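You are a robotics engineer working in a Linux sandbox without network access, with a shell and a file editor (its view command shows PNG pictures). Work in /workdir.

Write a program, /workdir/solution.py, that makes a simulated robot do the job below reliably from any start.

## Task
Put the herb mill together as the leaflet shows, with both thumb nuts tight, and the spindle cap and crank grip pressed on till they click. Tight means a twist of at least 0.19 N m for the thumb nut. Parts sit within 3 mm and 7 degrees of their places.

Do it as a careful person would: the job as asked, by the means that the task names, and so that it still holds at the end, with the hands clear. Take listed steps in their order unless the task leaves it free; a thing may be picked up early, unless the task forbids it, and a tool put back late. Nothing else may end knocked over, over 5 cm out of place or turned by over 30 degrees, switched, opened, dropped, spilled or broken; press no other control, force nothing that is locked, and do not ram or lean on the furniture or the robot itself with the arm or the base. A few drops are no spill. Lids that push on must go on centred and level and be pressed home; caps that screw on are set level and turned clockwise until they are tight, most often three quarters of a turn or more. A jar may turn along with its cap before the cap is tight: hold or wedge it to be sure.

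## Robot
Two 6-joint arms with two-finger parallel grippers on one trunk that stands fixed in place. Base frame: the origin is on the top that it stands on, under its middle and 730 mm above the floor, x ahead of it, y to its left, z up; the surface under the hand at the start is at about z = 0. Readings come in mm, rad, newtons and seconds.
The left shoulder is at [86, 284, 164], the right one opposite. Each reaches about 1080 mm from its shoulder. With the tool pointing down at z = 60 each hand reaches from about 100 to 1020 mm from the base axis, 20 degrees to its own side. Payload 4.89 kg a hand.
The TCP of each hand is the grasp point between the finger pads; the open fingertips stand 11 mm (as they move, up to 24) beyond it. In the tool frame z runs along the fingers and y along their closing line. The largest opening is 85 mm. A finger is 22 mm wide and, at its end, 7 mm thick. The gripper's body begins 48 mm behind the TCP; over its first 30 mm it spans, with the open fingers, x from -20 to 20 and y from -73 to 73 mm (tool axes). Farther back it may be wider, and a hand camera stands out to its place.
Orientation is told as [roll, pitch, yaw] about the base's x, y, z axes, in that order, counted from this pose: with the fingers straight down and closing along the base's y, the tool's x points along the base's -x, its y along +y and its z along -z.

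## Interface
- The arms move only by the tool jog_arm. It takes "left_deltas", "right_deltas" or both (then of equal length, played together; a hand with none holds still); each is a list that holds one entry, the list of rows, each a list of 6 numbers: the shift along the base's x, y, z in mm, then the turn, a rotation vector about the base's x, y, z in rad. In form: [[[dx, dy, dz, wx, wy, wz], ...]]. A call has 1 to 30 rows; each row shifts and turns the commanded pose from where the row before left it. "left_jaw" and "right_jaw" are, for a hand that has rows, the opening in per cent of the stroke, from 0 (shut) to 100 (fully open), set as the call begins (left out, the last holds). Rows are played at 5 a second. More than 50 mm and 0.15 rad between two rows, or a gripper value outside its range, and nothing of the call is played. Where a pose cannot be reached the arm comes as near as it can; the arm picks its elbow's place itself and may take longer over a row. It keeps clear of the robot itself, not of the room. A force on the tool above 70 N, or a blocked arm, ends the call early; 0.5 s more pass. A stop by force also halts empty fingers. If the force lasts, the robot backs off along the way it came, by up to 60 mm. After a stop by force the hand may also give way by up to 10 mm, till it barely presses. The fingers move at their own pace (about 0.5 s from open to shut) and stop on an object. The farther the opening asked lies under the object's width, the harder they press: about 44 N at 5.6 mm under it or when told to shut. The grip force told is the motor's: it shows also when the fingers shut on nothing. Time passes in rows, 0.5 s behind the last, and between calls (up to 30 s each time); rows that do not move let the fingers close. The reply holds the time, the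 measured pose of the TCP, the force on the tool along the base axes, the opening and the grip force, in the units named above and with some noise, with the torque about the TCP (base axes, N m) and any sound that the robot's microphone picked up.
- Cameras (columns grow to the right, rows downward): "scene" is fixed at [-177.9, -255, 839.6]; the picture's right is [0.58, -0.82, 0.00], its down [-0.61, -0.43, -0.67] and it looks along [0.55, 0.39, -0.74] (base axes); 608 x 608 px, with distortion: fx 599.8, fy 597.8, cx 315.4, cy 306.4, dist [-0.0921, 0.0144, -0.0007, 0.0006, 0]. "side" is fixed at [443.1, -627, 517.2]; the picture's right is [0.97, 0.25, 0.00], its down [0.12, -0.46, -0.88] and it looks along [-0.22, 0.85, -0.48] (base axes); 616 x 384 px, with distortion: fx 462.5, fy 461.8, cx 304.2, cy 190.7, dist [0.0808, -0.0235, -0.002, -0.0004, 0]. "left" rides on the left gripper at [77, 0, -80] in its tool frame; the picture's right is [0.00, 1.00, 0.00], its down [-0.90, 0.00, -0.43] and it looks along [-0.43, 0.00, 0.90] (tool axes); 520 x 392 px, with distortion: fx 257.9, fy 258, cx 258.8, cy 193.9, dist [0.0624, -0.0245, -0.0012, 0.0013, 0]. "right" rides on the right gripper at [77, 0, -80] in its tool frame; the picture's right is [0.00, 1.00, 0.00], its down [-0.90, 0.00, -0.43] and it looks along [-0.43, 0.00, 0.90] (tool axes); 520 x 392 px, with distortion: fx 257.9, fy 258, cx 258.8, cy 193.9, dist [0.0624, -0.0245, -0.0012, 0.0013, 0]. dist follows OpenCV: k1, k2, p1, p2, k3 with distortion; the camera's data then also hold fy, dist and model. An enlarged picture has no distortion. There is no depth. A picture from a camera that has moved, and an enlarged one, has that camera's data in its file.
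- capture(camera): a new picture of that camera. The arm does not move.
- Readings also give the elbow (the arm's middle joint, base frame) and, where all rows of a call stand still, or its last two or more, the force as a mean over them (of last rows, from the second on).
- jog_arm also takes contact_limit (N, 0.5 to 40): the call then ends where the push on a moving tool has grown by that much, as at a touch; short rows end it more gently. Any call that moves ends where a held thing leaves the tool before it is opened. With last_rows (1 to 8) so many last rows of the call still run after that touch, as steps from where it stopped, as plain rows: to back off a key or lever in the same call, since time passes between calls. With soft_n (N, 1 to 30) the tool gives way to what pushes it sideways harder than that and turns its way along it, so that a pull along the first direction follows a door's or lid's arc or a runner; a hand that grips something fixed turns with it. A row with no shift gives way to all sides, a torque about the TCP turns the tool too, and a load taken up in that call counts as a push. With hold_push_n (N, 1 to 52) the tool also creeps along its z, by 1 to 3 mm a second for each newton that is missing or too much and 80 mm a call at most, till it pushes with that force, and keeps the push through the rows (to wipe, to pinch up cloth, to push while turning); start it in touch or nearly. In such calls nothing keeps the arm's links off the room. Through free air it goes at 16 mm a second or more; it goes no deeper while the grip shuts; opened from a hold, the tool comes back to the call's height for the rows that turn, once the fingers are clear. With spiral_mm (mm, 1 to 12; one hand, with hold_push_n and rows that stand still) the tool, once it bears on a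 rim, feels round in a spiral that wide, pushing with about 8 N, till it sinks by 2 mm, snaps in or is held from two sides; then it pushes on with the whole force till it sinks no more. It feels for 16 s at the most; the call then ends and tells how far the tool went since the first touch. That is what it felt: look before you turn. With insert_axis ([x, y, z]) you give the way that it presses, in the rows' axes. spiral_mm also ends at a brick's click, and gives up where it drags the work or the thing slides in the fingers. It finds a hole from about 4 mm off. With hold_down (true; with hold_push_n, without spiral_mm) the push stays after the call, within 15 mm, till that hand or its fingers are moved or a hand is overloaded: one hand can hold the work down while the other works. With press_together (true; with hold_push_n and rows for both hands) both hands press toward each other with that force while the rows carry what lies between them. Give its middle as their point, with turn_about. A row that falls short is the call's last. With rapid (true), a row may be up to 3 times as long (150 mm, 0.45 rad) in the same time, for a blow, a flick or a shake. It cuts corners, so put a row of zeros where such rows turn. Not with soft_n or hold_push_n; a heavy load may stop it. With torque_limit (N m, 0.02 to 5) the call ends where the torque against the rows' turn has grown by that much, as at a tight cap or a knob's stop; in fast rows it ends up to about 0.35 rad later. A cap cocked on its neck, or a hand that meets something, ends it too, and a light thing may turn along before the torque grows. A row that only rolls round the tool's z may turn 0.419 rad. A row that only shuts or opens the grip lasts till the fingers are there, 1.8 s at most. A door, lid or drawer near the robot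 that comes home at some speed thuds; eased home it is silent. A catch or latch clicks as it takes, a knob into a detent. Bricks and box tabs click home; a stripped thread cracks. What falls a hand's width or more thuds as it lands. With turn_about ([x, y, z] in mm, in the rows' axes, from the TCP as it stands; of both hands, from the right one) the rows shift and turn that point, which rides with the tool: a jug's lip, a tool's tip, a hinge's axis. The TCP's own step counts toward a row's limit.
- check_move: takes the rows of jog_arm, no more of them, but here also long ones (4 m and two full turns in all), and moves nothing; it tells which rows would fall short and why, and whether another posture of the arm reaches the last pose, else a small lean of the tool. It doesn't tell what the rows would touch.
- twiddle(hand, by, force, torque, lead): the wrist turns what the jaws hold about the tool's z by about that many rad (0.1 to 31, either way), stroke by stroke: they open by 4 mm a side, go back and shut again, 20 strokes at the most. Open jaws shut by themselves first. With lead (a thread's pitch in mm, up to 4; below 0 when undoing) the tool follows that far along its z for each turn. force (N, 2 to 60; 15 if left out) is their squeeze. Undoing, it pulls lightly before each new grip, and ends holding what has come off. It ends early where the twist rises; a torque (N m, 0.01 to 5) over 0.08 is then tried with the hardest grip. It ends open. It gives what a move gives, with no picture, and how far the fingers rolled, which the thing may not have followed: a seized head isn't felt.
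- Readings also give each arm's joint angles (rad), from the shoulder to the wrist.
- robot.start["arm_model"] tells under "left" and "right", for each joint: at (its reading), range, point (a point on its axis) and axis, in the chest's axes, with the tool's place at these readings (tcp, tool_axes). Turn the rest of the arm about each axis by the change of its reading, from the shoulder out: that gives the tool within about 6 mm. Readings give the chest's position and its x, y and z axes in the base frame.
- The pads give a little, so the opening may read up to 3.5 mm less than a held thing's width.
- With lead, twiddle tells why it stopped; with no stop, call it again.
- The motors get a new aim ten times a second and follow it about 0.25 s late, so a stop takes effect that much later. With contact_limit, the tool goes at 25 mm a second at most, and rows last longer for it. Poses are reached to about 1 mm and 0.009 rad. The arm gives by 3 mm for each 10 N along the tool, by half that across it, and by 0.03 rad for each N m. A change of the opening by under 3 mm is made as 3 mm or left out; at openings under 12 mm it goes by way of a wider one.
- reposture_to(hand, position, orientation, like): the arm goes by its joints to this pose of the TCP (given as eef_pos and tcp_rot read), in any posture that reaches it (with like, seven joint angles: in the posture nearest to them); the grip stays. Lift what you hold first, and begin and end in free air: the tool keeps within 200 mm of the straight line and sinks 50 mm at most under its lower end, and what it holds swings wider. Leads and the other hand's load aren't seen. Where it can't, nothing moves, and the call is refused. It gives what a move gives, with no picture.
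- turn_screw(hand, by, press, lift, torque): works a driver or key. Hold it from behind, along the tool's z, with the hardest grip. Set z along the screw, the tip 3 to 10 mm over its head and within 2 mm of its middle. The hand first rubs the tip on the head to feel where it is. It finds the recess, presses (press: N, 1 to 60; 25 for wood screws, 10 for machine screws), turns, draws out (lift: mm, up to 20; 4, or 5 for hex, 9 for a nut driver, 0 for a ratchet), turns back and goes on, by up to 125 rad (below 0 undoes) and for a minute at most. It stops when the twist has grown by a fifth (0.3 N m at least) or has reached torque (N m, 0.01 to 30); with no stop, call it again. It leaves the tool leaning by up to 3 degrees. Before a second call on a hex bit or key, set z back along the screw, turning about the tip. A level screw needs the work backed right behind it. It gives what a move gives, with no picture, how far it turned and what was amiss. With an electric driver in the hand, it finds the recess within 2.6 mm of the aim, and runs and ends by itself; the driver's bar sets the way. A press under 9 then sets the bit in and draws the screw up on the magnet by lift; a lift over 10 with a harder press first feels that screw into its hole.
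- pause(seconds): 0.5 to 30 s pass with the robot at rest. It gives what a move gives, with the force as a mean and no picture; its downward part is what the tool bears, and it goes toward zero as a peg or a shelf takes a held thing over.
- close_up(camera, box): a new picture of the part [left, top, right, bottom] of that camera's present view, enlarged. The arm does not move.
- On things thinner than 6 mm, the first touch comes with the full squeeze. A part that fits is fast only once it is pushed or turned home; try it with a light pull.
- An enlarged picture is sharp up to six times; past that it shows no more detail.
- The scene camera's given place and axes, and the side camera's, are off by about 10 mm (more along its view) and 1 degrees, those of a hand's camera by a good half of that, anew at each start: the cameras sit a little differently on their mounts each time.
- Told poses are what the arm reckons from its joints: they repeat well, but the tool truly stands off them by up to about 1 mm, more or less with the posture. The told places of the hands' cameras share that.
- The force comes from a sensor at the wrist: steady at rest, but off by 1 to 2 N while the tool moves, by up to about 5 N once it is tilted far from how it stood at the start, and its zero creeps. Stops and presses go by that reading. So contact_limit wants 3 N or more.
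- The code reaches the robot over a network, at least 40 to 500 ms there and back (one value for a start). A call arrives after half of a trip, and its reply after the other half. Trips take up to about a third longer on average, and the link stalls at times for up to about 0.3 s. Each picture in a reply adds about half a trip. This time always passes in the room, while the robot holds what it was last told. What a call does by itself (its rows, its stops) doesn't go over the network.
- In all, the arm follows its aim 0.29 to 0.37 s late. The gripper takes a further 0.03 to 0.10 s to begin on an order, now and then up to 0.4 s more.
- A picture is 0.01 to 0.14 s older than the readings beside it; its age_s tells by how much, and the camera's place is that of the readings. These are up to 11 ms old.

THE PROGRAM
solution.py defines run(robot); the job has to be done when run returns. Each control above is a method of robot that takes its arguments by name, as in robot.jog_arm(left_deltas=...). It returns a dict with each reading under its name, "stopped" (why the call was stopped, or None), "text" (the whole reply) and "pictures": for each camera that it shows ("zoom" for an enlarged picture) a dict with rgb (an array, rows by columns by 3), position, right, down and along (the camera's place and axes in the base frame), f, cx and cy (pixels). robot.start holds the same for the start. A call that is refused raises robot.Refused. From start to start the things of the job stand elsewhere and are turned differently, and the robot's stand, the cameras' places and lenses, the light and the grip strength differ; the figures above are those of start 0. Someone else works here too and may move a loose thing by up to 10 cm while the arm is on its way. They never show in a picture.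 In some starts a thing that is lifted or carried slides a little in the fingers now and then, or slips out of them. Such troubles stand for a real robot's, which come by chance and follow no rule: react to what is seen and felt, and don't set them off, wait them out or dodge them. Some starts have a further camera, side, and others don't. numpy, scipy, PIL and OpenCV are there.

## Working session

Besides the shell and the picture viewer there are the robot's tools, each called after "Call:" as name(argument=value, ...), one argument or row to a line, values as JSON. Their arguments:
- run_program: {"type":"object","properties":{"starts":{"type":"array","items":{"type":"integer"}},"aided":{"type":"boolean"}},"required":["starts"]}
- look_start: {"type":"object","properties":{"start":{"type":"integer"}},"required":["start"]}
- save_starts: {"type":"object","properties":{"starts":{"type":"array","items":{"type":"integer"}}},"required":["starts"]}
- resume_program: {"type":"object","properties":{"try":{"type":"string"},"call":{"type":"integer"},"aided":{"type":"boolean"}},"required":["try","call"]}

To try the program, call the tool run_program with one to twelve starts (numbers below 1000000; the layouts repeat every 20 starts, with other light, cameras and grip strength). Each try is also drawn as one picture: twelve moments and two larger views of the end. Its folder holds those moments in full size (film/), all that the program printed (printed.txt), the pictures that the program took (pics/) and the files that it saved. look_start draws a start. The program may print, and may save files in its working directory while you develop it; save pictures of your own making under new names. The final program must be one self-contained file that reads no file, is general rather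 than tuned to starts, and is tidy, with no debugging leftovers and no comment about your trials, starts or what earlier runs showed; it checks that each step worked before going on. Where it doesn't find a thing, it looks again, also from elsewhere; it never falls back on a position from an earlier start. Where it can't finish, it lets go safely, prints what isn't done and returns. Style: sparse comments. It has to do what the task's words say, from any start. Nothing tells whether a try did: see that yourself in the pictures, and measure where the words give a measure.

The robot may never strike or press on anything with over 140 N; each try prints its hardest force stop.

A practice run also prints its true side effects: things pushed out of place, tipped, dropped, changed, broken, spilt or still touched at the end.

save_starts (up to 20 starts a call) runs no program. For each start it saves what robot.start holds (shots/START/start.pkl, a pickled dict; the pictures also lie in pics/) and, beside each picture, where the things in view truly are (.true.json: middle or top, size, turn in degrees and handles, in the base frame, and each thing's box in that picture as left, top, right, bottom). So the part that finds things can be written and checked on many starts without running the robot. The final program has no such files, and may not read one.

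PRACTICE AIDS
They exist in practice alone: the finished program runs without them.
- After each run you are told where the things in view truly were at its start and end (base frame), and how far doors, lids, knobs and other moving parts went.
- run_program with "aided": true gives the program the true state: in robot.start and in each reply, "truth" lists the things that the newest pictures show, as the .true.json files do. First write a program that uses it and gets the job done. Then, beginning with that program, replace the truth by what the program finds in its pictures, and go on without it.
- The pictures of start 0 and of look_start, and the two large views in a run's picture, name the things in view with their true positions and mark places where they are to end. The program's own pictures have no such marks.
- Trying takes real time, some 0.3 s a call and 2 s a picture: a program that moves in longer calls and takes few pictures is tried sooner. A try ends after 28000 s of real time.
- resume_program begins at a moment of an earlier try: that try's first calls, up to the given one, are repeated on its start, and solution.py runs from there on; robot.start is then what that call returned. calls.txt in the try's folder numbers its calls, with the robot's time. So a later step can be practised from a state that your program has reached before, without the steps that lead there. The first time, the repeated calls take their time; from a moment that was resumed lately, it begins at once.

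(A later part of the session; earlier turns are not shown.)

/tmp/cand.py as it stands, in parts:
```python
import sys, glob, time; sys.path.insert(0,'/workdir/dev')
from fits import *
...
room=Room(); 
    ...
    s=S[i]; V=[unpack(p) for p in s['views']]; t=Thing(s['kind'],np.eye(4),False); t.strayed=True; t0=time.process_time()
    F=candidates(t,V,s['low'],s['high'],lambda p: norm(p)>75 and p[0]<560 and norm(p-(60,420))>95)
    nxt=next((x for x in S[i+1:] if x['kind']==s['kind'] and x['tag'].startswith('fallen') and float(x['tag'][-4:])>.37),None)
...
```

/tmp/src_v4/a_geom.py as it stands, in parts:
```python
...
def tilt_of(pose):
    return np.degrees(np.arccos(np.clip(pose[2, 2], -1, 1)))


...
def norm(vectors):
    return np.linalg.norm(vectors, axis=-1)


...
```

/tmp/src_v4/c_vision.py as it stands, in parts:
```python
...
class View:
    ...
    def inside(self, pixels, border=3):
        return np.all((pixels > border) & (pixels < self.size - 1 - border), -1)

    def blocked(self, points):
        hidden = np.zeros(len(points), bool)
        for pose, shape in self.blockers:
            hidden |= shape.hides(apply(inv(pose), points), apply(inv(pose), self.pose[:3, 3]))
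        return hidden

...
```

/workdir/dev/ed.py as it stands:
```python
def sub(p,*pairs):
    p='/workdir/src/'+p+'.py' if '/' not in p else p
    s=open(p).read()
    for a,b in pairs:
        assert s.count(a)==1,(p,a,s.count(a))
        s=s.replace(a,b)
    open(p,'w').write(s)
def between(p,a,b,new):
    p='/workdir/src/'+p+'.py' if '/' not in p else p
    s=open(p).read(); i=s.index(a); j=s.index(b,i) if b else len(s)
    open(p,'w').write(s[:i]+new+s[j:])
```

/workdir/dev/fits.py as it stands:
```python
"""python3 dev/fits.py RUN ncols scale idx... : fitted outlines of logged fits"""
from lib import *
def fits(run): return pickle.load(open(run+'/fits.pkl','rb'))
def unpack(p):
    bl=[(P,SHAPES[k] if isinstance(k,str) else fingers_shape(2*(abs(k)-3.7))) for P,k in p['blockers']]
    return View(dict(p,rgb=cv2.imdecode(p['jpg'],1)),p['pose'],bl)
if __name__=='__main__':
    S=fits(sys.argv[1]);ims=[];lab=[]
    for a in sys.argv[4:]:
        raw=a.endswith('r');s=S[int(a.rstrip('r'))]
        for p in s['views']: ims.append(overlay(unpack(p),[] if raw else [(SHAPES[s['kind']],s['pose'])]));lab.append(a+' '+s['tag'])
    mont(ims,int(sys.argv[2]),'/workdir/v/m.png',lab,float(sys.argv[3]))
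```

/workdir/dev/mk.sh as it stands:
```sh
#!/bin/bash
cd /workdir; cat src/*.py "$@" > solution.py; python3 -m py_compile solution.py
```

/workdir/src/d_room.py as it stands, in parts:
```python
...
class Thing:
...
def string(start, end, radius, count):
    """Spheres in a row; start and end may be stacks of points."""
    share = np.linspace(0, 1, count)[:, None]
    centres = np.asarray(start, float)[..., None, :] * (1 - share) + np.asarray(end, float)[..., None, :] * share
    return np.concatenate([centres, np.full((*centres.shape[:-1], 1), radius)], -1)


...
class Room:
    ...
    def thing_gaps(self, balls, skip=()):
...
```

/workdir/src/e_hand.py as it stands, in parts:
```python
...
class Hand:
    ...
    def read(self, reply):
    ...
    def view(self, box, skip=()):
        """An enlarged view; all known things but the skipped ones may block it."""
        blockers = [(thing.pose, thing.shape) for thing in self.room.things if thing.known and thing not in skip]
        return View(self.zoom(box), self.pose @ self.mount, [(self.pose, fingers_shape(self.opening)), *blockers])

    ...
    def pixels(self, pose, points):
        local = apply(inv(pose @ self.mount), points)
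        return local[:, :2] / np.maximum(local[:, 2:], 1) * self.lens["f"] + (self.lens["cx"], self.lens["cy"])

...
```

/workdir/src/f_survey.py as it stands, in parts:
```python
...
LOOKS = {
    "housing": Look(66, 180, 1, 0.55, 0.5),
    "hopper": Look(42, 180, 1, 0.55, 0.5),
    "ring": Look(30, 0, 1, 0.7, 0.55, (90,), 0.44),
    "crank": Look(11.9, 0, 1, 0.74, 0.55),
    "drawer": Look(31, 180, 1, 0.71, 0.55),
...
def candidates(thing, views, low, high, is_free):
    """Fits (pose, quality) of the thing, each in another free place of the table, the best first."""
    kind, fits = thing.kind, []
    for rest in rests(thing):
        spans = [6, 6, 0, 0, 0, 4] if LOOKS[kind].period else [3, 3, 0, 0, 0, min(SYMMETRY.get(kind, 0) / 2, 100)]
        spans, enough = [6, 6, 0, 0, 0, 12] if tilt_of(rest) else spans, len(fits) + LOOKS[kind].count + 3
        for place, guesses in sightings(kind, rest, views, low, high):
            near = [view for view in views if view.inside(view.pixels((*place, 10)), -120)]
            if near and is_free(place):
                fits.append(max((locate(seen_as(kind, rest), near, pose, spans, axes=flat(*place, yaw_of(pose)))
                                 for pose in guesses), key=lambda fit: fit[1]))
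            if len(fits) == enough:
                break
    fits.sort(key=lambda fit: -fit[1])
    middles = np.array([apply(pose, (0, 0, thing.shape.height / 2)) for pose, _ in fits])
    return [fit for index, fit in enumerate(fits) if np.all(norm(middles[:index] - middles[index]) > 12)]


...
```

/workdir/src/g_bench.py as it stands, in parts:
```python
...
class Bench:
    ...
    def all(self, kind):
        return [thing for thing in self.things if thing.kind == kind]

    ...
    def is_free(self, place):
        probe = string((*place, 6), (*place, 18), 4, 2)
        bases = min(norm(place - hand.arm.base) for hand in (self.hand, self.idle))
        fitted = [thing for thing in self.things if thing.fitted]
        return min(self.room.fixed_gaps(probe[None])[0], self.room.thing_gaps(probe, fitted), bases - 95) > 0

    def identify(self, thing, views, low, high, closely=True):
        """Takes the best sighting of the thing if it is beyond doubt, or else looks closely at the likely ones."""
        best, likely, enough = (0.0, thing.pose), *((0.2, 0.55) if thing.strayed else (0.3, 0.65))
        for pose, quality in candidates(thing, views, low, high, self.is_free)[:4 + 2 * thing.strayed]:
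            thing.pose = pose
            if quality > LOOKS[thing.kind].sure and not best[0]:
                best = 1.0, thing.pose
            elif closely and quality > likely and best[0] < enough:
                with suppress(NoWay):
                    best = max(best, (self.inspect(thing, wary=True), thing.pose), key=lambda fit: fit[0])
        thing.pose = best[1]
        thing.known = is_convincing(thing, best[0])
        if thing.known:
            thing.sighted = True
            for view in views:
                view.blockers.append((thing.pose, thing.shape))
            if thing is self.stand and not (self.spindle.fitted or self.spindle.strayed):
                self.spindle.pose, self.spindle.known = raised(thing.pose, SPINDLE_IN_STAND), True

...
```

```bash
cd /workdir && sed -n 331,560p src/h_job.py
```

```text
                hand.rise(30)
                self.set_down()
                self.measure_mill()
                raise Failed("the drawer did not go into its opening")
            hand.move(raised(hand.aim, -4), 1.5, contact_limit=3)
            hand.let_go(10)
            hand.rise(45)
        place = self.place_of(drawer)
        out = (inv(place) @ drawer.pose)[1, 3]
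        starts = [place @ tool_pose((0, out - KNOB - 18, 34), yaw) for yaw in ACROSS]
        start = starts[hand.travel([raised(pose, 30) for pose in starts], 0)]
        if hand.move(start, 6.0, contact_limit=5):
            raise Failed("the fingers did not get behind the drawer's knob")
        hand.move(shift(*place[:3, 1] * (10 - out)) @ start, 4.0, contact_limit=5)
        hand.move(shift(*place[:3, 1] * -10) @ hand.aim)
        drawer.pose = place
        hand.rise(50)

    def screw_on(self, nut):
        hand, stud = self.hand, self.place_of(nut)
        if self.is_on_mill(nut):
            hovers = [tool_pose((*stud[:2, 3], NUT_HOLD + 30), yaw) for yaw in ANY_YAW]
            if hand.move(raised(hovers[hand.travel(hovers, NUT_CLEAR)], -30), 5.0, contact_limit=5):
                raise Failed("the fingers did not get round the nut")
        else:
            self.lower(nut, self.approach(nut))
        hand.load, nut.pose = None, stud
        mill = [thing for thing in self.things if thing.fitted] + [self.housing, nut]
        back, ahead = (hand.free_roll(way, NUT_CLEAR, mill) for way in (1, -1))
        start, stroke = tool_pose(hand.aim[:3, 3], hand.yaw + back), max(back + ahead, 10)
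        for _ in range(NUT_TURNS * 360 // stroke):
            self.regrip(start)
            if hand.move(raised(start, -NUT_PITCH * stroke / 360) @ turn(stroke), torque_limit=0.11):
                twist = self.tighten(min(stroke, 130), zero=self.regrip(start))
                if twist > NUT_TIGHT:
                    break
        else:
            twist = 0.0
        hand.set_opening(NUT_CLEAR)
        hand.rise(40)
        if twist < NUT_TIGHT:
            raise Failed("the nut did not come tight")
        print(f"The nut took a twist of {twist:.2f} N m.")

    def regrip(self, pose):
        """Rolls back with the fingers clear of both nut and hopper, and shuts them; returns the idle twist."""
        hand = self.hand
        hand.set_opening(NUT_CLEAR)
        hand.move(pose, still=2)
        idle = hand.twist
        hand.set_opening(0)
        if abs(hand.opening - GRIPS["nut"][0].width) > 3:
            hand.set_opening(NUT_CLEAR)
            raise Failed("the fingers did not close on the nut")
        return idle

    def tighten(self, degrees, zero):
        """Turns in small steps until the twist is ample or the pads have slid over the knurl; returns its peak."""
        hand, twists = self.hand, []
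        for _ in range(degrees // 3):
            hand.play([hand.aim @ turn(3)])
            twists.append(hand.twist - zero)
            if twists[-1] > NUT_AMPLE or len(twists) > 14 and max(twists) < NUT_SNUG:
                break
        return max(twists)

    def press_on(self, part):
        hand, hand.snapped = self.hand, False
        if not self.is_on_mill(part):
            self.lower(part, self.approach(part))
        elif part.fast:
            return
        else:
            self.take(part, self.picks(part, GRIPS[part.kind], (0,)))
        for force in (12, 18, 24, 30):
            if not hand.snapped:
                hand.play([hand.aim] * 5, hold_push_n=force)
        part.fast = hand.snapped
        hand.let_go()
        hand.rise(30)
        if not part.fast:
            raise Failed(f"the {part.kind} did not click")

    def pinches(self, pin):
        """Poses of a hand on its side that have one fingertip under the crank's end and one over its grip."""
        hand, close = self.hand, (self.crank, *self.all("grip"), *self.all("nut"))
        lean, heading, way = np.array(list(product((90, 84), range(-110, 111, 10), (-1, 1)))).T
        poses = np.array([flat(*pin[:2, 3], yaw_of(pin) + yaw, PINCH_Z) @ turn(roll, EX)
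                          for yaw, roll in zip(heading + 90 * way, way * lean)])
        poses = poses @ FLIP @ shift(z=7 - fingertip(PINCH_NARROW))
        room = np.minimum(hand.slack(poses, PINCH_WIDE, skip=close, margin=3),
                          hand.slack(shift(*PINCH_RUN * pin[:3, 0]) @ poses, PINCH_WIDE, margin=5))
        order = np.argsort(abs(heading) / 60 - lean - np.minimum(room, 8))
        return poses[order[room[order] > 0]]

    def pinch(self, grip):
        """Slides in along the crank, narrowing in time to pass over the nut, and shuts; tells if the grip clicked."""
        hand, pin = self.hand, flat(*grip.pose[:2, 3], yaw_of(self.crank.pose))
        pinches, out = self.pinches(pin), pin[:3, 0]
        pinch = pinches[hand.travel(shift(*PINCH_RUN * out) @ pinches, PINCH_WIDE)]
        outside, inside = hand.aim, raised(pinch, 2.5)
        hand.settle(outside)
        hand.snapped = False
        aslant = np.arccos(np.clip(-out @ pinch[:3, 2], -1, 1))
        if not hand.move(shift(*(10 + 4 * aslant) * out) @ pinch, 5.0, contact_limit=5):
            hand.play([raised(hand.aim, 2.5)] * 2, PINCH_NARROW)
            hand.move(inside, 3.0, contact_limit=8)
            outside = raised(outside, 2.5)
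        if norm((hand.pose - inside)[:3, 3]) < 4:
            hand.play([hand.aim] * 6, 0)
            grip.fast = hand.snapped or PINCH_HOME - 4 < hand.opening < PINCH_HOME
            hand.set_opening(PINCH_NARROW + 2)
        hand.move(outside, 6.0, still=1)
        return grip.fast

    def pinch_on(self, grip):
        """The crank gives way under a push from above, so the fingers press grip and crank together if they can."""
        if not self.is_on_mill(grip):
            self.slip_on(grip)
            self.check_on_mill(grip)
        for elsewhere in (False, True):
            with suppress(NoWay):
                if elsewhere:
                    self.turn_crank(max((-135, -90, -45, 45, 90, 135, 180), key=self.room_to_pinch))
                if grip.fast or self.pinch(grip):
                    return
            self.check_on_mill(grip)
        self.press_on(grip)

    def check_on_mill(self, part):
        if not self.is_seated(part) and not self.is_on_mill(part):
            raise Failed(f"the {part.kind} did not stay on")

    def room_to_pinch(self, swing):
        """Rates the crank's direction after that swing; the hand must also get at the grip there, to turn it back."""
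        pin = level(self.crank.pose) @ turn(swing) @ shift(PIN_X)
        above = self.hand.slack([tool_pose((*pin[:2, 3], 220), yaw) for yaw in ANY_YAW], 50)
        return min(len(self.pinches(pin)), 30) * (np.mean(above > 5) > 0.6) - abs(swing) / 45

    def turn_crank(self, swing):
        hand, crank, grip = self.hand, self.crank, self.all("grip")[0]
        axis = flat(*crank.pose[:2, 3])
        arc = np.array([axis @ turn(angle) @ inv(axis) for angle in np.linspace(0, swing, 6 + int(abs(swing) / 3))])
        self.take(grip, self.picks(grip, GRIPS["grip"], (0,), lambda pick: hand.slack(
            arc @ pick.pose, pick.opening, skip=(grip, crank), margin=3).min() > 0))
        before = grip.pose
        hand.play(list(arc @ hand.aim), contact_limit=10)
        crank.pose = level(grip.pose @ inv(before)) @ crank.pose
        hand.let_go()
        hand.rise(30)
        self.measure_mill()

    def point_crank(self):
        """Makes the crank point as on the leaflet."""
        if abs(yaw_of(inv(self.housing.pose) @ self.crank.pose)) > 3:
            self.turn_crank(yaw_of(inv(self.crank.pose) @ self.housing.pose))
        return abs(yaw_of(inv(self.housing.pose) @ self.crank.pose)) <= 3

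    def attempt(self, action):
        """Repeats the action until it reports success, getting the hand clear after each mishap."""
        for index in range(ATTEMPTS):
            try:
                if action():
                    return
                trouble = "it is not yet as it should be"
            except (Failed, self.robot.Refused) as mishap:
                trouble = mishap
                self.back_off(afresh=index % 2)
            print("Trying again:", trouble)
        raise Failed(trouble)

    def back_off(self, afresh):
        try:
            self.hand.rise()
            if afresh and self.hand.load not in (None, self.spindle):
                self.set_down()
        except (Failed, self.robot.Refused):
            self.hand.lose_aim()

    def fit(self, part, put_on):
        def once():
            near = norm((part.pose - self.place_of(part))[:2, 3]) < 15
            if near and part is not self.hand.load or part is self.spindle and not part.known:
                self.is_seated(part)
            put_on(part)
            return self.is_seated(part)

        self.attempt(once)

    def steps(self):
        yield "looking over the table", lambda: (self.measure_room(), self.survey())
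        yield "making room", lambda: self.attempt(self.clear_site)
        ways = {"drawer": self.slide_in, "nut": self.screw_on, "grip": self.pinch_on, "cap": self.press_on}
        for kind in SEATS:
            for part in self.all(kind):
                yield f"fitting the {kind}", partial(self.fit, part, ways.get(kind, self.slip_on))
        yield "pointing the crank", lambda: self.attempt(self.point_crank)

    def stand_clear(self):
        hand = self.hand
        try:
            with suppress(Failed, self.robot.Refused):
                if hand.load:
                    self.set_down()
            if hand.load:
                hand.move(raised(hand.aim, -hand.aim[2, 3]), 5.0, contact_limit=4)
                hand.let_go()
            hand.rise()
            hand.travel([shift(0, y, z) @ hand.aim for y in (0, -100, 100) for z in (120, 60)])
        except Exception as mishap:
            print("The hand could not be drawn back any further:", mishap)


def run(robot):
    assembly = Assembly(robot)
    steps = list(assembly.steps())
    for index, (name, action) in enumerate(steps):
        try:
            action()
        except Exception as trouble:
            print(f"Stopped while {name}: {trouble}. Not done:", ", ".join(name for name, _ in steps[index:]))
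            break
    else:
        print("The herb mill is together.")
    assembly.stand_clear()
```

```bash
cd /workdir && python3 - <<'E'
import sys; sys.path.insert(0,'/workdir/dev')
from ed import *
sub('f_survey',("""            near = [view for view in views if view.inside(view.pixels((*place, 10)), -120)]
            if near and is_free(place):""","""            point = np.array([(*place, 10)])
            near = [view for view in views if view.inside(view.pixels(point), -120)]
            if near and is_free(place) and not (tilt_of(rest) and all(view.blocked(point) for view in near)):"""))
sub('g_bench',("if quality > LOOKS[thing.kind].sure and not best[0]:","if quality > LOOKS[thing.kind].sure and thing.upright and not best[0]:"))
E
dev/mk.sh; cat dev/lib.py | head -30; grep -n "def hides" -A22 src/b_shapes.py; (python3 /tmp/cand.py 0 > /tmp/c0.txt 2>&1 & python3 /tmp/cand.py 1 > /tmp/c1.txt 2>&1; wait); cat /tmp/c0.txt /tmp/c1.txt
```

```text
import glob,pickle,sys,json,time
sys.path.insert(0,'/workdir/dev')
from shots import mont,gam
for _f in sorted(glob.glob('/workdir/src/*.py')): exec(compile(open(_f).read(),_f,'exec'))
np.set_printoptions(suppress=True,precision=2,linewidth=200)
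def overlay(view,items,scale=1):
    im=cv2.resize(gam(view.rgb),None,fx=scale,fy=scale,interpolation=cv2.INTER_CUBIC)
    for shape,pose in items:
        p,t=view.edges(shape,pose)
        if not len(p): continue
        for u,a in zip(view.trace(p,t,pose)[0],view.agreement(p,t,pose)):
            cv2.circle(im,tuple(np.round(((u+.5)*scale-.5)*16).astype(int)),12,(0,255,255) if a>.3 else (255,0,255),-1,cv2.LINE_AA,4)
    return im
60:    def hides(self, points, eye):
61-        hidden = np.zeros(len(points), bool)
62-        for normals, offsets in self.solids:
63-            rate = (eye - points) @ normals.T
64-            cut = (offsets - 0.35 - points @ normals.T) / np.where(rate == 0, 1e-12, rate)
65-            enter = np.where(rate < 0, cut, 0).max(1).clip(0)
66-            hidden |= enter < np.where(rate >= 0, cut, 1).min(1).clip(None, 1)
67-        return hidden
68-
69-    def outline(self, eye):
70-        """Points and directions of the edges that can be seen from the eye."""
71-        edges = Shape(self.spacing).add(self.points, self.tangents)
72-        for x, r0, z0, r1, z1 in self.cones:
73-            dx, dy, dz = eye - (x, 0, z0)
74-            cosine = (r0 + (r1 - r0) / (z1 - z0) * dz) / max(np.hypot(dx, dy), 1e-6)
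75-            if abs(cosine) < 0.85:
76-                for angle in np.arctan2(dy, dx) + np.array([-1, 1]) * np.arccos(cosine):
77-                    out = np.array([np.cos(angle), np.sin(angle), 0])
78-                    edges.line(out * r0 + (x, 0, z0), out * r1 + (x, 0, z1), 1)
79-        seen = ~self.hides(edges.points, eye)
80-        return edges.points[seen], edges.tangents[seen]
81-
82-    def grounded(self, pose):
049_start25 32 grip 4 3s true? (array([232,  21]), 90) 0.82@[230  20]t90 0.75@[275 -44]t0 0.64@[228 182]t0 0.61@[185 -37]t0
048_start126 179 cap 4 2s true? (array([497, 103]), 180) 0.82@[296 195]t0 0.41@[280 113]t180 0.34@[393 102]t86 0.33@[334 -79]t86
048_start126 195 cap 4 2s true? (array([411, -39]), 90) 0.60@[411 -38]t0 0.44@[ 389 -204]t86 0.40@[ 435 -204]t86 0.36@[282 110]t86
049_start25 18 cap 4 3s true? (array([274, -49]), 180) 0.89@[274 -48]t180 0.61@[178 -40]t0 0.55@[222 -77]t86 0.53@[ 333 -202]t86
042_start24 41 cone 4 4s true? (array([258,  54]), 90) 0.73@[258  54]t90 0.66@[201 141]t0 0.41@[ 264 -114]t90 0.41@[328 -94]t120
042_start24 72 cap 4 2s true? (array([323, 109]), 90) 0.73@[324 109]t0 0.67@[256  51]t0 0.58@[172  51]t180 0.47@[532 141]t180
042_start24 99 spindle 4 2s true? (array([435, 278]), 90) 0.87@[486 230]t90 0.87@[484 248]t90 0.87@[477 411]t90 0.75@[481 323]t90
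043_start43 45 nut 4 4s true? (array([160, -88]), 90) 0.91@[201   7]t0 0.80@[ 133 -116]t0 0.64@[160 -87]t90 0.58@[ 253 -141]t0
043_start43 112 ring 4 2s true? (array([368, 328]), 0) 0.99@[368 327]t0 0.74@[548 300]t90 0.74@[308 145]t90 0.38@[523 290]t90
046_start134 91 ring 4 2s true? (array([296, 330]), 0) 0.93@[296 329]t0 0.41@[305 110]t90 0.35@[388 168]t90 0.35@[313 166]t0
049_start6 23 cap 4 3s true? (array([294,   1]), 180) 0.91@[295   1]t180 0.71@[146   6]t0 0.62@[235 117]t0 0.44@[122 -53]t86
049_start6 41 spring 4 1s true? (array([171, 109]), 90) 0.70@[231 204]t0 0.61@[384 101]t90 0.31@[205   8]t90 0.25@[151  12]t90
049_start25 22 ring 4 2s true? (array([321, 317]), 90) 0.79@[321 317]t90 0.74@[327 117]t90 0.54@[328 158]t90 0.50@[310 323]t90
049_start25 84 nut 4 5s true? (array([229,  22]), 90) 0.88@[229 186]t0 0.66@[274 -46]t0 0.57@[236  23]t180 0.55@[191  94]t0
049_start25 93 cone 4 4s true? None 0.81@[200 111]t90 0.63@[266  68]t120 0.58@[273 -46]t0 0.39@[180 -39]t0
048_start126 185 cap 48 11s true? (array([497, 103]), 180) 0.81@[497 102]t180 0.72@[ 287 -237]t0 0.71@[ 487 -236]t0 0.58@[ 487 -210]t0
048_start126 200 cap 48 10s true? None 0.73@[ 287 -236]t0 0.62@[ 487 -209]t0 0.51@[411 -40]t0 0.39@[536  71]t86
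042_start24 31 grip 4 3s true? (array([201, 140]), 90) 0.70@[235 216]t0 0.70@[198 141]t90 0.65@[312 138]t0 0.54@[198 296]t90
042_start24 50 spring 4 1s true? (array([170,  50]), 90) 0.59@[281 -71]t0 0.45@[ 237 -104]t90 0.43@[270  58]t90 0.43@[ 280 -106]t90
042_start24 83 nut 4 4s true? (array([465,  -7]), 90) 0.57@[532 150]t90 0.57@[466  -7]t90 0.52@[378   9]t0 0.39@[ 412 -114]t0
043_start43 37 nut 4 5s true? (array([190, -52]), 90) 0.91@[201   8]t0 0.77@[ 133 -116]t0 0.58@[ 255 -102]t0 0.58@[254 123]t90
043_start43 98 cone 4 5s true? (array([237, -32]), 0) 0.82@[237 -32]t0 0.49@[278  95]t0 0.36@[68 18]t120 0.36@[232   0]t90
046_start134 88 ring 4 2s true? (array([338, 256]), 0) 0.93@[338 256]t0 0.33@[422 300]t0 0.25@[428 219]t90 0.24@[541 177]t90
046_start134 118 nut 4 4s true? (array([300,  14]), 180) 0.81@[301  14]t0 0.52@[225 126]t0 0.50@[148 -29]t0 0.45@[406  54]t0
049_start6 27 ring 4 2s true? (array([179, 285]), 90) 0.72@[179 286]t90 0.43@[185 282]t0 0.43@[287 237]t90 0.37@[293 140]t90
049_start6 64 nut 4 3s true? (array([227, -40]), 90) 0.72@[293  -2]t0 0.54@[150   5]t0 0.54@[229 -42]t0 0.49@[204 102]t0
049_start25 64 spring 4 1s true? (array([232,  20]), 0) 0.45@[174 -41]t0 0.31@[ 332 -195]t90 0.26@[236 -83]t90 0.22@[282 -42]t90
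```

```bash
cd /workdir && grep -n "candidates" runs/049_start25/log.txt | head -40; grep -n "candidates nut" runs/043_start43/log.txt; sed -n 1,60p src/b_shapes.py
```

```text
27:   candidates housing fit0 0.88@390,100 0.28@399,-58 0.24@402,-82 0.13@545,465
28:   candidates hopper fit1 0.87@411,-80 0.27@370,294 0.26@442,-264 0.21@70,3
29:   candidates ring fit2 0.92@368,295 0.47@441,-269 0.45@276,-268 0.38@472,-267
30:   candidates crank fit3 0.85@179,-40 0.44@302,-27 0.34@345,234 0.28@186,96
31:   candidates drawer fit4 0.90@126,263 0.53@493,-265 0.45@302,-259 0.43@325,-268
32:   candidates stand fit5 0.76@452,249 0.42@352,-267 0.41@450,-262 0.36@11,-223
33:   candidates packet fit6 0.98@460,-272 0.97@260,-272 0.96@360,-272 0.60@273,-234
34:   candidates packet fit7 0.97@260,-272 0.96@360,-272 0.60@273,-234 0.60@386,-272
35:   candidates packet fit8 0.96@360,-272 0.60@273,-234 0.60@386,-272 0.52@462,-233
36:   candidates nut fit9 0.89@332,-209 0.88@228,186 0.62@306,-25 0.55@224,42
37:   candidates nut fit10 0.88@228,186 0.62@306,-25 0.55@224,42 0.43@191,95
38:   candidates cone fit11 0.78@190,99 0.46@304,-25 0.36@343,231 0.35@226,42
39:   candidates cap fit12 0.81@303,-27 0.66@346,233 0.45@345,-168 0.41@222,40
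40:   candidates spring fit13 0.81@343,233 0.40@353,-202 0.37@406,-326 0.23@500,-222
41:   candidates grip fit14 0.69@226,44 0.41@345,-168 0.22@493,496 0.16@49,-243
67:   candidates cap fit18 0.76@274,-49 0.46@335,-194 0.45@345,-163 0.26@357,-200
96:   candidates ring fit22 0.60@321,317 0.33@422,328 0.22@256,285 0.21@288,395
149:   candidates grip fit32 0.48@241,20 0.35@337,-156 0.23@330,-175 0.00@411,187
191:   candidates grip fit42 0.28@657,-200 0.20@356,-196 0.18@384,-315 0.15@505,93
192:   candidates grip fit43 0.28@657,-200 0.20@356,-196 0.18@384,-315 0.15@505,93
224:   candidates grip fit48 0.31@321,-225 0.28@641,-206 0.22@101,-230 0.14@357,-203
225:   candidates grip fit49 0.31@321,-225 0.28@641,-206 0.22@101,-230 0.14@357,-203
273:   candidates spring fit64 0.62@234,20 0.40@342,-162 0.31@370,-8 0.18@106,18
352:   candidates nut fit84 0.54@237,19 0.48@262,59 0.36@271,35 0.29@190,-73
398:   candidates cone fit93 0.20@261,156 0.18@182,-12 0.17@270,57 0.17@291,-101
425:   candidates cone fit94 0.14@510,101 0.13@624,263 0.13@707,-184 0.10@560,-304
426:   candidates grip fit95 0.47@198,110 0.29@657,-201 0.20@629,284 0.11@513,95
427:   candidates cone fit96 0.14@510,101 0.13@624,263 0.13@707,-184 0.10@560,-304
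428:   candidates grip fit97 0.47@198,110 0.29@657,-201 0.20@629,284 0.11@513,95
466:   candidates cone fit106 0.15@643,-205 0.14@3,244 0.13@630,281 0.09@398,-206
467:   candidates grip fit107 0.50@198,110 0.31@642,-206 0.28@712,-209 0.09@433,-196
468:   candidates cone fit108 0.15@643,-205 0.14@3,244 0.13@630,281 0.09@398,-206
469:   candidates grip fit109 0.50@198,110 0.31@642,-206 0.28@712,-209 0.09@433,-196
37:   candidates nut fit9 0.84@201,7 0.83@79,82 0.52@257,-144 0.46@131,-117
38:   candidates nut fit10 0.83@79,82 0.52@257,-144 0.46@131,-117 0.41@57,279
123:   candidates nut fit37 0.43@190,-50 0.33@203,-52 0.29@72,-13 0.26@73,15
159:   candidates nut fit45 0.49@160,-88 0.45@174,-81 0.27@70,-14 0.26@75,16
# ---------------------------------------------------------------- what things look like


class Shape:
    """A thing's visible edges, and the convex solids that hide edges and that the arms avoid."""

    def __init__(self, spacing=2.0):
        self.spacing = spacing
        self.points, self.tangents = np.zeros((0, 3)), np.zeros((0, 3))
        self.solids, self.cones, self.blocks, self.rims = [], [], [], []

    def add(self, points, tangents):
        self.points = np.r_[self.points, points]
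        self.tangents = np.r_[self.tangents, np.broadcast_to(tangents, points.shape)]
        return self

    def line(self, start, end, least=3):
        start, end = np.array(start, float), np.array(end, float)
        count = max(least, int(norm(end - start) / self.spacing))
        share = 0.04 + 0.92 * (np.arange(count)[:, None] + 0.5) / count
        return self.add(start + share * (end - start), unit(end - start))

    def polygon(self, corners, z):
        for start, end in zip(corners, corners[1:] + corners[:1]):
            self.line((*start, z), (*end, z))
        return self

    def rectangle(self, half_x, y0, y1, z):
        return self.polygon([(-half_x, y0), (half_x, y0), (half_x, y1), (-half_x, y1)], z)

    def circle(self, radius, z, x=0.0):
        self.rims.append((radius, z, x))
        out = spokes(max(17, int(2 * np.pi * radius / self.spacing)))
        return self.add(out * radius + (x, 0, z), np.cross(EZ, out))

    def fluted(self, radius, z, flutes, depth, phase):
        self.rims.append((radius, z, 0.0))
        out = spokes(7 * flutes)
        wave = flutes * (np.arctan2(out[:, 1:2], out[:, :1]) - np.radians(phase))
        along = np.cross(EZ, out) - out * flutes * depth * np.sin(wave)
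        return self.add(out * radius * (1 + depth * np.cos(wave)) + (0, 0, z), unit(along))

    def box(self, xs, ys, zs):
        low, high = np.sort(np.array([xs, ys, zs], float)).T
        self.solids.append((np.r_[np.eye(3), -np.eye(3)], np.r_[high, -low]))
        self.blocks.append([*(low + high) / 2, *(high - low) / 2, 0.0])
        return self

    def lathe(self, profile, x=0.0):
        """A turned body from (radius, height) pairs; its outline depends on the point of view."""
        out = spokes(20)
        for (r0, z0), (r1, z1) in zip(profile, profile[1:]):
            normals = unit(out - (r1 - r0) / (z1 - z0) * EZ)
            offsets = np.sum(normals * (out * r0 * 0.988 + (x, 0, z0)), 1)
            self.solids.append((np.r_[normals, [EZ, -EZ]], np.r_[offsets, z1 + 0.2, 0.2 - z0]))
            self.cones.append((x, r0, z0, r1, z1))
            self.blocks.append([x, 0, (z0 + z1) / 2, 0, 0, (z1 - z0) / 2, max(r0, r1)])
        return self

    def hides(self, points, eye):
```

```bash
cd /workdir && python3 - <<'E'
import sys; sys.path.insert(0,'/workdir/dev')
from ed import *
sub('f_survey',("""            point = np.array([(*place, 10)])
            near = [view for view in views if view.inside(view.pixels(point), -120)]
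            if near and is_free(place) and not (tilt_of(rest) and all(view.blocked(point) for view in near)):""","""            near = [view for view in views if view.inside(view.pixels((*place, 10)), -120)]
            if near and is_free(place):"""))
s=open('/tmp/cand.py').read()
s=s.replace("F=candidates(t,V,s['low'],s['high'],lambda p: norm(p)>75 and p[0]<560 and norm(p-(60,420))>95)",
"room.things=[Thing(k,P) for P,k in s['views'][0]['blockers'] if isinstance(k,str)]; F=candidates(t,V,s['low'],s['high'],lambda p: norm(p)>75 and p[0]<560 and norm(p-(60,420))>95 and room.thing_gaps(string((*p,6),(*p,18),4,2))>0)")
open('/tmp/cand.py','w').write(s)
E
dev/mk.sh; (python3 /tmp/cand.py 0 > /tmp/c0.txt 2>&1 & python3 /tmp/cand.py 1 > /tmp/c1.txt 2>&1; wait); cat /tmp/c0.txt /tmp/c1.txt
```

```text
049_start25 32 grip 4 4s true? (array([232,  21]), 90) 0.82@[230  20]t90 0.48@[ 341 -171]t90 0.30@[367 -17]t76 0.23@[192 -79]t90
048_start126 179 cap 4 2s true? (array([497, 103]), 180) 0.33@[334 -79]t86 0.27@[67 19]t86 0.20@[408 102]t86 0.13@[419 129]t0
048_start126 195 cap 4 3s true? (array([411, -39]), 90) 0.60@[411 -38]t0 0.27@[550 -16]t180 0.26@[545  47]t86 0.22@[539  20]t86
049_start25 18 cap 4 4s true? (array([274, -49]), 180) 0.89@[274 -48]t180 0.45@[ 346 -164]t0 0.44@[ 335 -193]t0 0.38@[ 303 -221]t86
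042_start24 41 cone 4 5s true? (array([258,  54]), 90) 0.73@[258  54]t90 0.41@[ 264 -114]t90 0.41@[328 -94]t120 0.40@[291 -94]t120
042_start24 72 cap 4 3s true? (array([323, 109]), 90) 0.73@[324 109]t0 0.47@[532 141]t180 0.46@[531 179]t0 0.44@[179  52]t86
042_start24 99 spindle 4 2s true? (array([435, 278]), 90) 0.87@[486 230]t90 0.87@[484 248]t90 0.87@[477 411]t90 0.75@[481 323]t90
043_start43 45 nut 4 5s true? (array([160, -88]), 90) 0.64@[160 -87]t90 0.45@[174 -81]t0 0.33@[ 296 -164]t180 0.27@[357 -41]t180
043_start43 112 ring 4 3s true? (array([368, 328]), 0) 0.99@[368 327]t0 0.74@[548 300]t90 0.39@[495 290]t90 0.38@[523 290]t90
046_start134 91 ring 4 3s true? (array([296, 330]), 0) 0.93@[296 329]t0 0.43@[423 266]t90 0.35@[313 166]t0 0.25@[291 373]t0
049_start6 23 cap 4 4s true? (array([294,   1]), 180) 0.91@[295   1]t180 0.51@[268 177]t86 0.34@[300  24]t86 0.23@[433 145]t0
049_start6 41 spring 4 2s true? (array([171, 109]), 90) 0.52@[172 104]t0 0.31@[278  17]t0 0.30@[175 124]t90 0.29@[189 -96]t0
049_start25 22 ring 4 3s true? (array([321, 317]), 90) 0.79@[321 317]t90 0.50@[310 323]t90 0.45@[333 371]t90 0.30@[420 327]t0
049_start25 84 nut 4 6s true? (array([229,  22]), 90) 0.57@[236  23]t180 0.46@[262  59]t0 0.39@[ 296 -113]t90 0.35@[271  36]t180
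049_start25 93 cone 4 6s true? None 0.81@[200 111]t90 0.63@[266  68]t120 0.37@[228 144]t180 0.34@[228 -74]t120
048_start126 185 cap 48 15s true? (array([497, 103]), 180) 0.81@[497 102]t180 0.39@[536  74]t86 0.32@[535  43]t86 0.23@[ 559 -136]t180
048_start126 200 cap 48 14s true? None 0.51@[411 -40]t0 0.39@[536  71]t86 0.33@[537  51]t86 0.20@[ 544 -130]t86
042_start24 31 grip 4 4s true? (array([201, 140]), 90) 0.70@[198 141]t90 0.42@[45 92]t76 0.42@[355  61]t0 0.35@[334  81]t76
042_start24 50 spring 4 2s true? (array([170,  50]), 90) 0.60@[169  48]t0 0.59@[281 -71]t0 0.35@[ 300 -154]t0 0.29@[ 79 -18]t90
042_start24 83 nut 4 5s true? (array([465,  -7]), 90) 0.57@[532 150]t90 0.57@[466  -7]t90 0.27@[498 108]t90 0.23@[530  22]t180
043_start43 37 nut 4 6s true? (array([190, -52]), 90) 0.47@[197 -52]t90 0.32@[ 298 -167]t180 0.29@[ 72 -13]t0 0.27@[357 -60]t90
043_start43 98 cone 4 7s true? (array([237, -32]), 0) 0.82@[237 -32]t0 0.46@[ 70 -12]t120 0.36@[68 18]t120 0.36@[232   0]t90
046_start134 88 ring 4 3s true? (array([338, 256]), 0) 0.93@[338 256]t0 0.25@[428 219]t90 0.24@[541 177]t90 0.23@[421 258]t90
046_start134 118 nut 4 4s true? (array([300,  14]), 180) 0.81@[301  14]t0 0.43@[466 128]t90 0.35@[423 -83]t0 0.31@[151 -30]t90
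049_start6 27 ring 4 2s true? (array([179, 285]), 90) 0.72@[179 286]t90 0.43@[185 282]t0 0.29@[254 123]t90 0.29@[162 376]t90
049_start6 64 nut 4 4s true? (array([227, -40]), 90) 0.54@[229 -42]t0 0.40@[ 368 -223]t90 0.31@[ 334 -210]t90 0.30@[258 -70]t0
049_start25 64 spring 4 2s true? (array([232,  20]), 0) 0.68@[445 -68]t90 0.58@[234  21]t0 0.38@[ 342 -162]t0 0.31@[ 332 -195]t90
```

```bash
cd /workdir && cat runs/049_start6/printed.txt | head -30; grep -n "####\|!!" runs/049_start6/log.txt; cat dev/f.sh
```

```text
cap 180 FAILED there is no way to grip the cap
ring 90 recovered [202. 320.   0.]
grip 90 FAILED the grip slipped out of the fingers
spring 90 recovered [201. 110.   0.]
nut 180 recovered [231. -40.   0.]
cone 90 FAILED the cone is no longer where it was
The herb mill is together.
50:#### DROP cap 180
81:#### DROP ring 90
102:#### RECOVER ring
152:#### DROP grip 90
169:#### DROP spring 90
190:#### RECOVER spring
241:#### DROP nut 180
277:#### RECOVER nut
306:#### DROP cone 90
#!/bin/bash
# dev/f.sh RUN from to
sed -n "$2,$3p" /workdir/runs/$1/log.txt | grep -v "settle<\|follow<travel<overview\|go_and_see<" | sed 's/ F\[[-0-2. ]*\]//; s/left_jaw/jaw/; s/contact_limit/cl/; s/  */ /g; s/\[ /[/g; s/\. / /g; s/\.\]/]/g; s/stopped in row [0-9]* (left hand)://' | cut -c1-${4:-160}
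```

```bash
cd /workdir && dev/f.sh 049_start6 152 170 220; echo; dev/f.sh 049_start6 306 330 220; dev/mk.sh; cat > /tmp/plan.py <<'E'
PLAN = [('grip',90),('cone',90),('cap',90),('nut',90),('spring',90),('spindle',90)]
E
dev/mk.sh dev/log.py dev/drop.py /tmp/plan.py
```

```text
#### DROP grip 90
#143 t204 follow<travel<go_and_see l [582.3 -163 74 ] [-0 0 -5] w85.1 g0 jaw=100 
 fit37 inspect<see grip q0.88 d[0.3 0.6 0 0 0 0 ] at [500.2 -159 0 ] yaw 0.0
#147 t209 follow<take<drop_test l [493.1 -152.5 60.9] [0 -35 -45] w42.2 g0 jaw=49.4 
 fit38 take<drop_test grip q0.57 d[-0.7 0.7 0 0 0 0 ] at [499.6 -158.3 0 ] yaw 0.0
#149 t211 take<drop_test<run l [492.8 -152.6 30.1] [0 -35 -45] w42.2 g0 cl=7 
#153 t216 set_opening<take<drop_test l [492.7 -152.5 30 ] [0 -35 -45] w25.5 g28 jaw=0 
#154 t218 rise<drop_test<run l [492.9 -152.5 70.3] [0 -35 -45] w25.5 g29 F[-1 -3 -2] 
 TRUTH grip [500.0, -159.0, 56.0] yaw 109.0 tilt 0 z [40.0, 71.0]
spots 10 0
#156 t219 follow<travel<drop_test l [488.5 -150.6 67.6] [0 -22 -58] w0.0 g23  the held thing left the tool; the commanded pose is now the measured one
 TRUTH grip [495.0, -141.0, 13.0] yaw 177.0 tilt 76 z [-6.0, 31.0]
#157 t220 rise<drop_test<run l [488.2 -150.7 97.4] [0 -22 -58] w0.0 g23 
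#### DROP spring 90
#159 t224 follow<travel<go_and_see l [255.8 38.2 51 ] [0 0 -78] w85.1 g0 jaw=100 

#### DROP cone 90
#287 t392 follow<travel<go_and_see l [220.1 133 68.9] [0 0 -105] w85.1 g0 jaw=100 
 fit71 inspect<see cone q0.88 d[-0.3 0.3 0 0 0 -0.7] at [235 213.5 0 ] yaw 19.1
#291 t399 follow<take<drop_test l [227.1 207.9 55.5] [-0 -35 34] w47.4 g0 jaw=55.6 
 TRUTH cone [154.0, 224.0, 10.0] yaw -176.0 tilt 0 z [0.0, 20.0]
 fit72 take<drop_test cone q0.09 d[1.5 -2.9 0 0 0 -0.5] at [237.4 211.3 0 ] yaw 18.6
#293 t400 rise<drop_test<run l [227 207.7 85.3] [-0 -35 34] w47.4 g0 
== stand_clear 
#294 t402 rise<stand_clear<run l [227 207.7 85.2] [-0 -35 34] w47.4 g0 
#296 t404 follow<travel<stand_clear l [226.8 107.6 205.5] [-0 -35 34] w47.4 g0 
real 437 cpu 62
```

Call:
run_program(
  starts=[25,24,9],
  aided=true,
)

```text
start 25: the program ran to its end; ended at 810 s after 455 calls; force stops 0; side effects: none; picture: runs/050_start25/film.png
truly, at the start (base frame, mm): mill housing middle [378.0, 100.0, 52.0], turned -90.0 degrees; catch drawer middle [142.0, 242.0, 19.0], turned -144.0 degrees; spindle middle [452.0, 249.0, 59.0], turned -82.0 degrees; burr spring middle [344.0, 233.0, 6.0], turned -52.0 degrees; cone burr middle [190.0, 99.0, 10.0], turned 39.0 degrees; ring burr middle [368.0, 295.0, 15.0], turned 40.0 degrees; hopper middle [411.0, -80.0, 21.0], turned 91.0 degrees; crank middle [204.0, -63.0, 10.0], turned -41.0 degrees; thumb nut middle [332.0, -209.0, 11.0], turned 150.0 degrees; thumb nut middle [229.0, 185.0, 11.0], turned 87.0 degrees; spindle cap middle [303.0, -27.0, 8.0], turned 68.0 degrees; crank grip middle [226.0, 43.0, 16.0], turned -145.0 degrees; spindle stand middle [452.0, 249.0, 15.0], turned -82.0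 degrees; leaflet middle [623.0, 39.0, 133.0], turned -88.0 degrees; cornflower tea packet middle [460.0, -272.0, 10.0], turned -90.0 degrees; marigold tea packet middle [360.0, -272.0, 10.0], turned -90.0 degrees
truly, at the end (base frame, mm): mill housing middle [378.0, 100.0, 52.0], turned -90.0 degrees; catch drawer middle [142.0, 242.0, 19.0], turned -144.0 degrees; spindle middle [390.0, 100.0, 103.0], turned -9.0 degrees; burr spring middle [344.0, 233.0, 6.0], turned -52.0 degrees; cone burr middle [202.0, 109.0, 10.0], turned 61.0 degrees; ring burr middle [368.0, 295.0, 15.0], turned 40.0 degrees; hopper middle [411.0, -80.0, 21.0], turned 91.0 degrees; crank middle [204.0, -63.0, 10.0], turned -41.0 degrees; thumb nut middle [291.0, -131.0, 11.0], turned 165.0 degrees; thumb nut middle [229.0, 185.0, 11.0], turned 87.0 degrees; spindle cap middle [291.0, -39.0, 8.0], turned 107.0 degrees; crank grip middle [229.0, 21.0, 16.0], turned -153.0 degrees; cream mailer left back ear middle [411.0, -425.0, 2.0], turned to 0.0 degrees (shut 90.0, open 0.0); cream mailer back wall middle [413.0, -540.0, 2.0], turned to -0.0 degrees (shut 90.0, open 0.0); cream mailer middle [327.0, -540.0, 2.0], turned -90.0 degrees; cream mailer left outer wall middle [327.0, -417.0, 2.0], turned to -0.0 degrees (shut 90.0, open 0.0)
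truly, parts that move: cream mailer left back ear turns from 90 (shut) to 0 (open) degrees: 0 at the start, 0 to 0 on the way, 0 at the end; cream mailer back wall turns from 90 (shut) to 0 (open) degrees: -0 at the start, -0 to -0 on the way, -0 at the end; cream mailer left outer wall turns from 90 (shut) to 0 (open) degrees: -0 at the start, -0 to -0 on the way, -0 at the end; cream mailer left inner wall turns from 90 (shut) to 0 (open) degrees: 0 at the start, 0 to 0 on the way, 0 at the end; cream mailer left wall top turns from 90 (shut) to 0 (open) degrees: 0 at the start, 0 to 0 on the way, 0 at the end
grip 90 recovered [229.  21.   0.]
cone 90 recovered [202. 109.   0.]
cap 90 recovered [291. -38.   0.]
nut 90 recovered [ 291. -131.    0.]
spring 90 FAILED there is no way to grip the spring
Trying again: the fingers did not close on the spindle
spindle 90 recovered [390. 101.  49.]
The herb mill is together.

start 24: the program ran to its end; ended at 791 s after 523 calls; force stops 0; side effects: none; picture: runs/050_start24/film.png
truly, at the start (base frame, mm): mill housing middle [370.0, 254.0, 52.0], turned 90.0 degrees; catch drawer middle [194.0, 344.0, 19.0], turned 171.0 degrees; spindle middle [376.0, 433.0, 59.0], turned -110.0 degrees; burr spring middle [275.0, 370.0, 6.0], turned -177.0 degrees; cone burr middle [199.0, 536.0, 10.0], turned -130.0 degrees; ring burr middle [452.0, 550.0, 15.0], turned -79.0 degrees; hopper middle [370.0, -7.0, 21.0], turned -96.0 degrees; crank middle [31.0, 114.0, 10.0], turned 31.0 degrees; thumb nut middle [235.0, 217.0, 11.0], turned 178.0 degrees; thumb nut middle [480.0, 14.0, 11.0], turned -175.0 degrees; spindle cap middle [320.0, 138.0, 8.0], turned -114.0 degrees; crank grip middle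 [76.0, 192.0, 16.0], turned -105.0 degrees; spindle stand middle [376.0, 433.0, 15.0], turned -110.0 degrees; cornflower tea packet middle [410.0, -122.0, 10.0], turned -90.0 degrees; leaflet middle [577.0, 288.0, 133.0], turned -88.0 degrees; marigold tea packet middle [310.0, -122.0, 10.0], turned -90.0 degrees
truly, at the end (base frame, mm): mill housing middle [370.0, 254.0, 52.0], turned 89.0 degrees; catch drawer middle [194.0, 344.0, 19.0], turned 171.0 degrees; spindle middle [358.0, 255.0, 103.0], turned -125.0 degrees; burr spring middle [171.0, 51.0, 6.0], turned 88.0 degrees; cone burr middle [259.0, 51.0, 10.0], turned -88.0 degrees; ring burr middle [452.0, 550.0, 15.0], turned -79.0 degrees; hopper middle [370.0, -7.0, 21.0], turned -96.0 degrees; crank middle [31.0, 114.0, 10.0], turned 31.0 degrees; thumb nut middle [235.0, 217.0, 11.0], turned 178.0 degrees; thumb nut middle [471.0, -10.0, 11.0], turned -141.0 degrees; spindle cap middle [321.0, 109.0, 8.0], turned -166.0 degrees; crank grip middle [201.0, 140.0, 16.0], turned -106.0 degrees; cream mailer right back ear middle [361.0, -505.0, 2.0], turned to 0.0 degrees (shut 90.0, open 0.0); cream mailer right lid wing middle [447.0, -493.0, 2.0], turned to 0.0 degrees (shut 90.0, open 0.0); cream mailer back wall middle [363.0, -390.0, 2.0], turned to -0.0 degrees (shut 90.0, open 0.0); cream mailer lid middle [446.0, -390.0, 2.0], turned to -0.0 degrees (shut 90.0, open 0.0)
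truly, parts that move: cream mailer right back ear turns from 90 (shut) to 0 (open) degrees: 0 at the start, 0 to 0 on the way, 0 at the end; cream mailer right lid wing turns from 90 (shut) to 0 (open) degrees: 0 at the start, 0 to 0 on the way, 0 at the end; cream mailer back wall turns from 90 (shut) to 0 (open) degrees: -0 at the start, -0 to -0 on the way, -0 at the end; cream mailer lid turns from 90 (shut) to 0 (open) degrees: -0 at the start, -0 to -0 on the way, -0 at the end; cream mailer left inner wall turns from 90 (shut) to 0 (open) degrees: 0 at the start, 0 to 0 on the way, 0 at the end; cream mailer left wall top turns from 90 (shut) to 0 (open) degrees: 0 at the start, 0 to 0 on the way, 0 at the end; cream mailer left lid wing turns from 90 (shut) to 0 (open) degrees: 0 at the start, 0 to 0 on the way, 0 at the end; cream mailer left back ear turns from 90 (shut) to 0 (open) degrees: 0 at the start, 0 to 0 on the way, 0 at the end
grip 90 recovered [200. 140.   0.]
cone 90 recovered [259.  51.   0.]
cap 90 recovered [320. 109.   0.]
nut 90 recovered [470. -10.   0.]
spring 90 recovered [171.  51.   0.]
spindle 90 recovered [358. 255.  47.]
The herb mill is together.

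start 9: the program ran to its end; ended at 887 s after 664 calls; force stops 0; side effects: none; picture: runs/050_start9/film.png
truly, at the start (base frame, mm): mill housing middle [413.0, 74.0, 52.0], turned 157.0 degrees; catch drawer middle [212.0, 394.0, 19.0], turned -45.0 degrees; spindle middle [359.0, 292.0, 59.0], turned -125.0 degrees; burr spring middle [180.0, 221.0, 6.0], turned 178.0 degrees; cone burr middle [251.0, 191.0, 10.0], turned -168.0 degrees; ring burr middle [500.0, 427.0, 15.0], turned -87.0 degrees; hopper middle [567.0, -183.0, 21.0], turned -14.0 degrees; crank middle [154.0, -155.0, 10.0], turned -160.0 degrees; thumb nut middle [371.0, -121.0, 11.0], turned 66.0 degrees; thumb nut middle [295.0, -196.0, 11.0], turned 13.0 degrees; spindle cap middle [380.0, -60.0, 8.0], turned -149.0 degrees; crank grip middle [238.0, 59.0, 16.0], turned -17.0 degrees; leaflet middle [633.0, 120.0, 133.0], turned -90.0 degrees; cornflower tea packet middle [460.0, -272.0, 10.0], turned -90.0 degrees; spindle stand middle [359.0, 292.0, 15.0], turned -125.0 degrees; leaflet middle [680.0, -540.0, 148.0], turned -90.0 degrees
truly, at the end (base frame, mm): mill housing middle [413.0, 74.0, 52.0], turned 157.0 degrees; catch drawer middle [212.0, 394.0, 19.0], turned -45.0 degrees; spindle middle [409.0, 62.0, 103.0], turned -84.0 degrees; cone burr middle [262.0, 169.0, 10.0], turned 49.0 degrees; ring burr middle [500.0, 427.0, 15.0], turned -87.0 degrees; hopper middle [567.0, -183.0, 21.0], turned -14.0 degrees; crank middle [154.0, -155.0, 10.0], turned -160.0 degrees; thumb nut middle [371.0, -121.0, 11.0], turned 66.0 degrees; thumb nut middle [290.0, -128.0, 11.0], turned 6.0 degrees; spindle cap middle [291.0, -42.0, 8.0], turned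 -76.0 degrees; crank grip middle [229.0, 80.0, 16.0], turned 27.0 degrees; cream mailer left back ear middle [411.0, -425.0, 2.0], turned to 0.0 degrees (shut 90.0, open 0.0); cream mailer back wall middle [412.0, -540.0, 2.0], turned to -0.0 degrees (shut 90.0, open 0.0); cream mailer middle [327.0, -540.0, 2.0], turned -90.0 degrees; cream mailer left outer wall middle [327.0, -418.0, 2.0], turned to -0.0 degrees (shut 90.0, open 0.0); cream mailer left wall top middle [327.0, -385.0, 2.0], turned to 0.0 degrees (shut 90.0, open 0.0)
truly, parts that move: cream mailer left back ear turns from 90 (shut) to 0 (open) degrees: 0 at the start, 0 to 0 on the way, 0 at the end; cream mailer back wall turns from 90 (shut) to 0 (open) degrees: -0 at the start, -0 to -0 on the way, -0 at the end; cream mailer left outer wall turns from 90 (shut) to 0 (open) degrees: -0 at the start, -0 to -0 on the way, -0 at the end; cream mailer left inner wall turns from 90 (shut) to 0 (open) degrees: 0 at the start, 0 to 0 on the way, 0 at the end; cream mailer left wall top turns from 90 (shut) to 0 (open) degrees: 0 at the start, 0 to 0 on the way, 0 at the end
grip 90 recovered [229.  80.   0.]
cone 90 recovered [262. 169.   0.]
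cap 90 recovered [291. -42.   0.]
nut 90 recovered [ 290. -128.    0.]
spring 90 recovered [200. 231.   0.]
Trying again: the spindle slipped out of the fingers
spindle 90 recovered [408.  62.  49.]
The herb mill is together.
```

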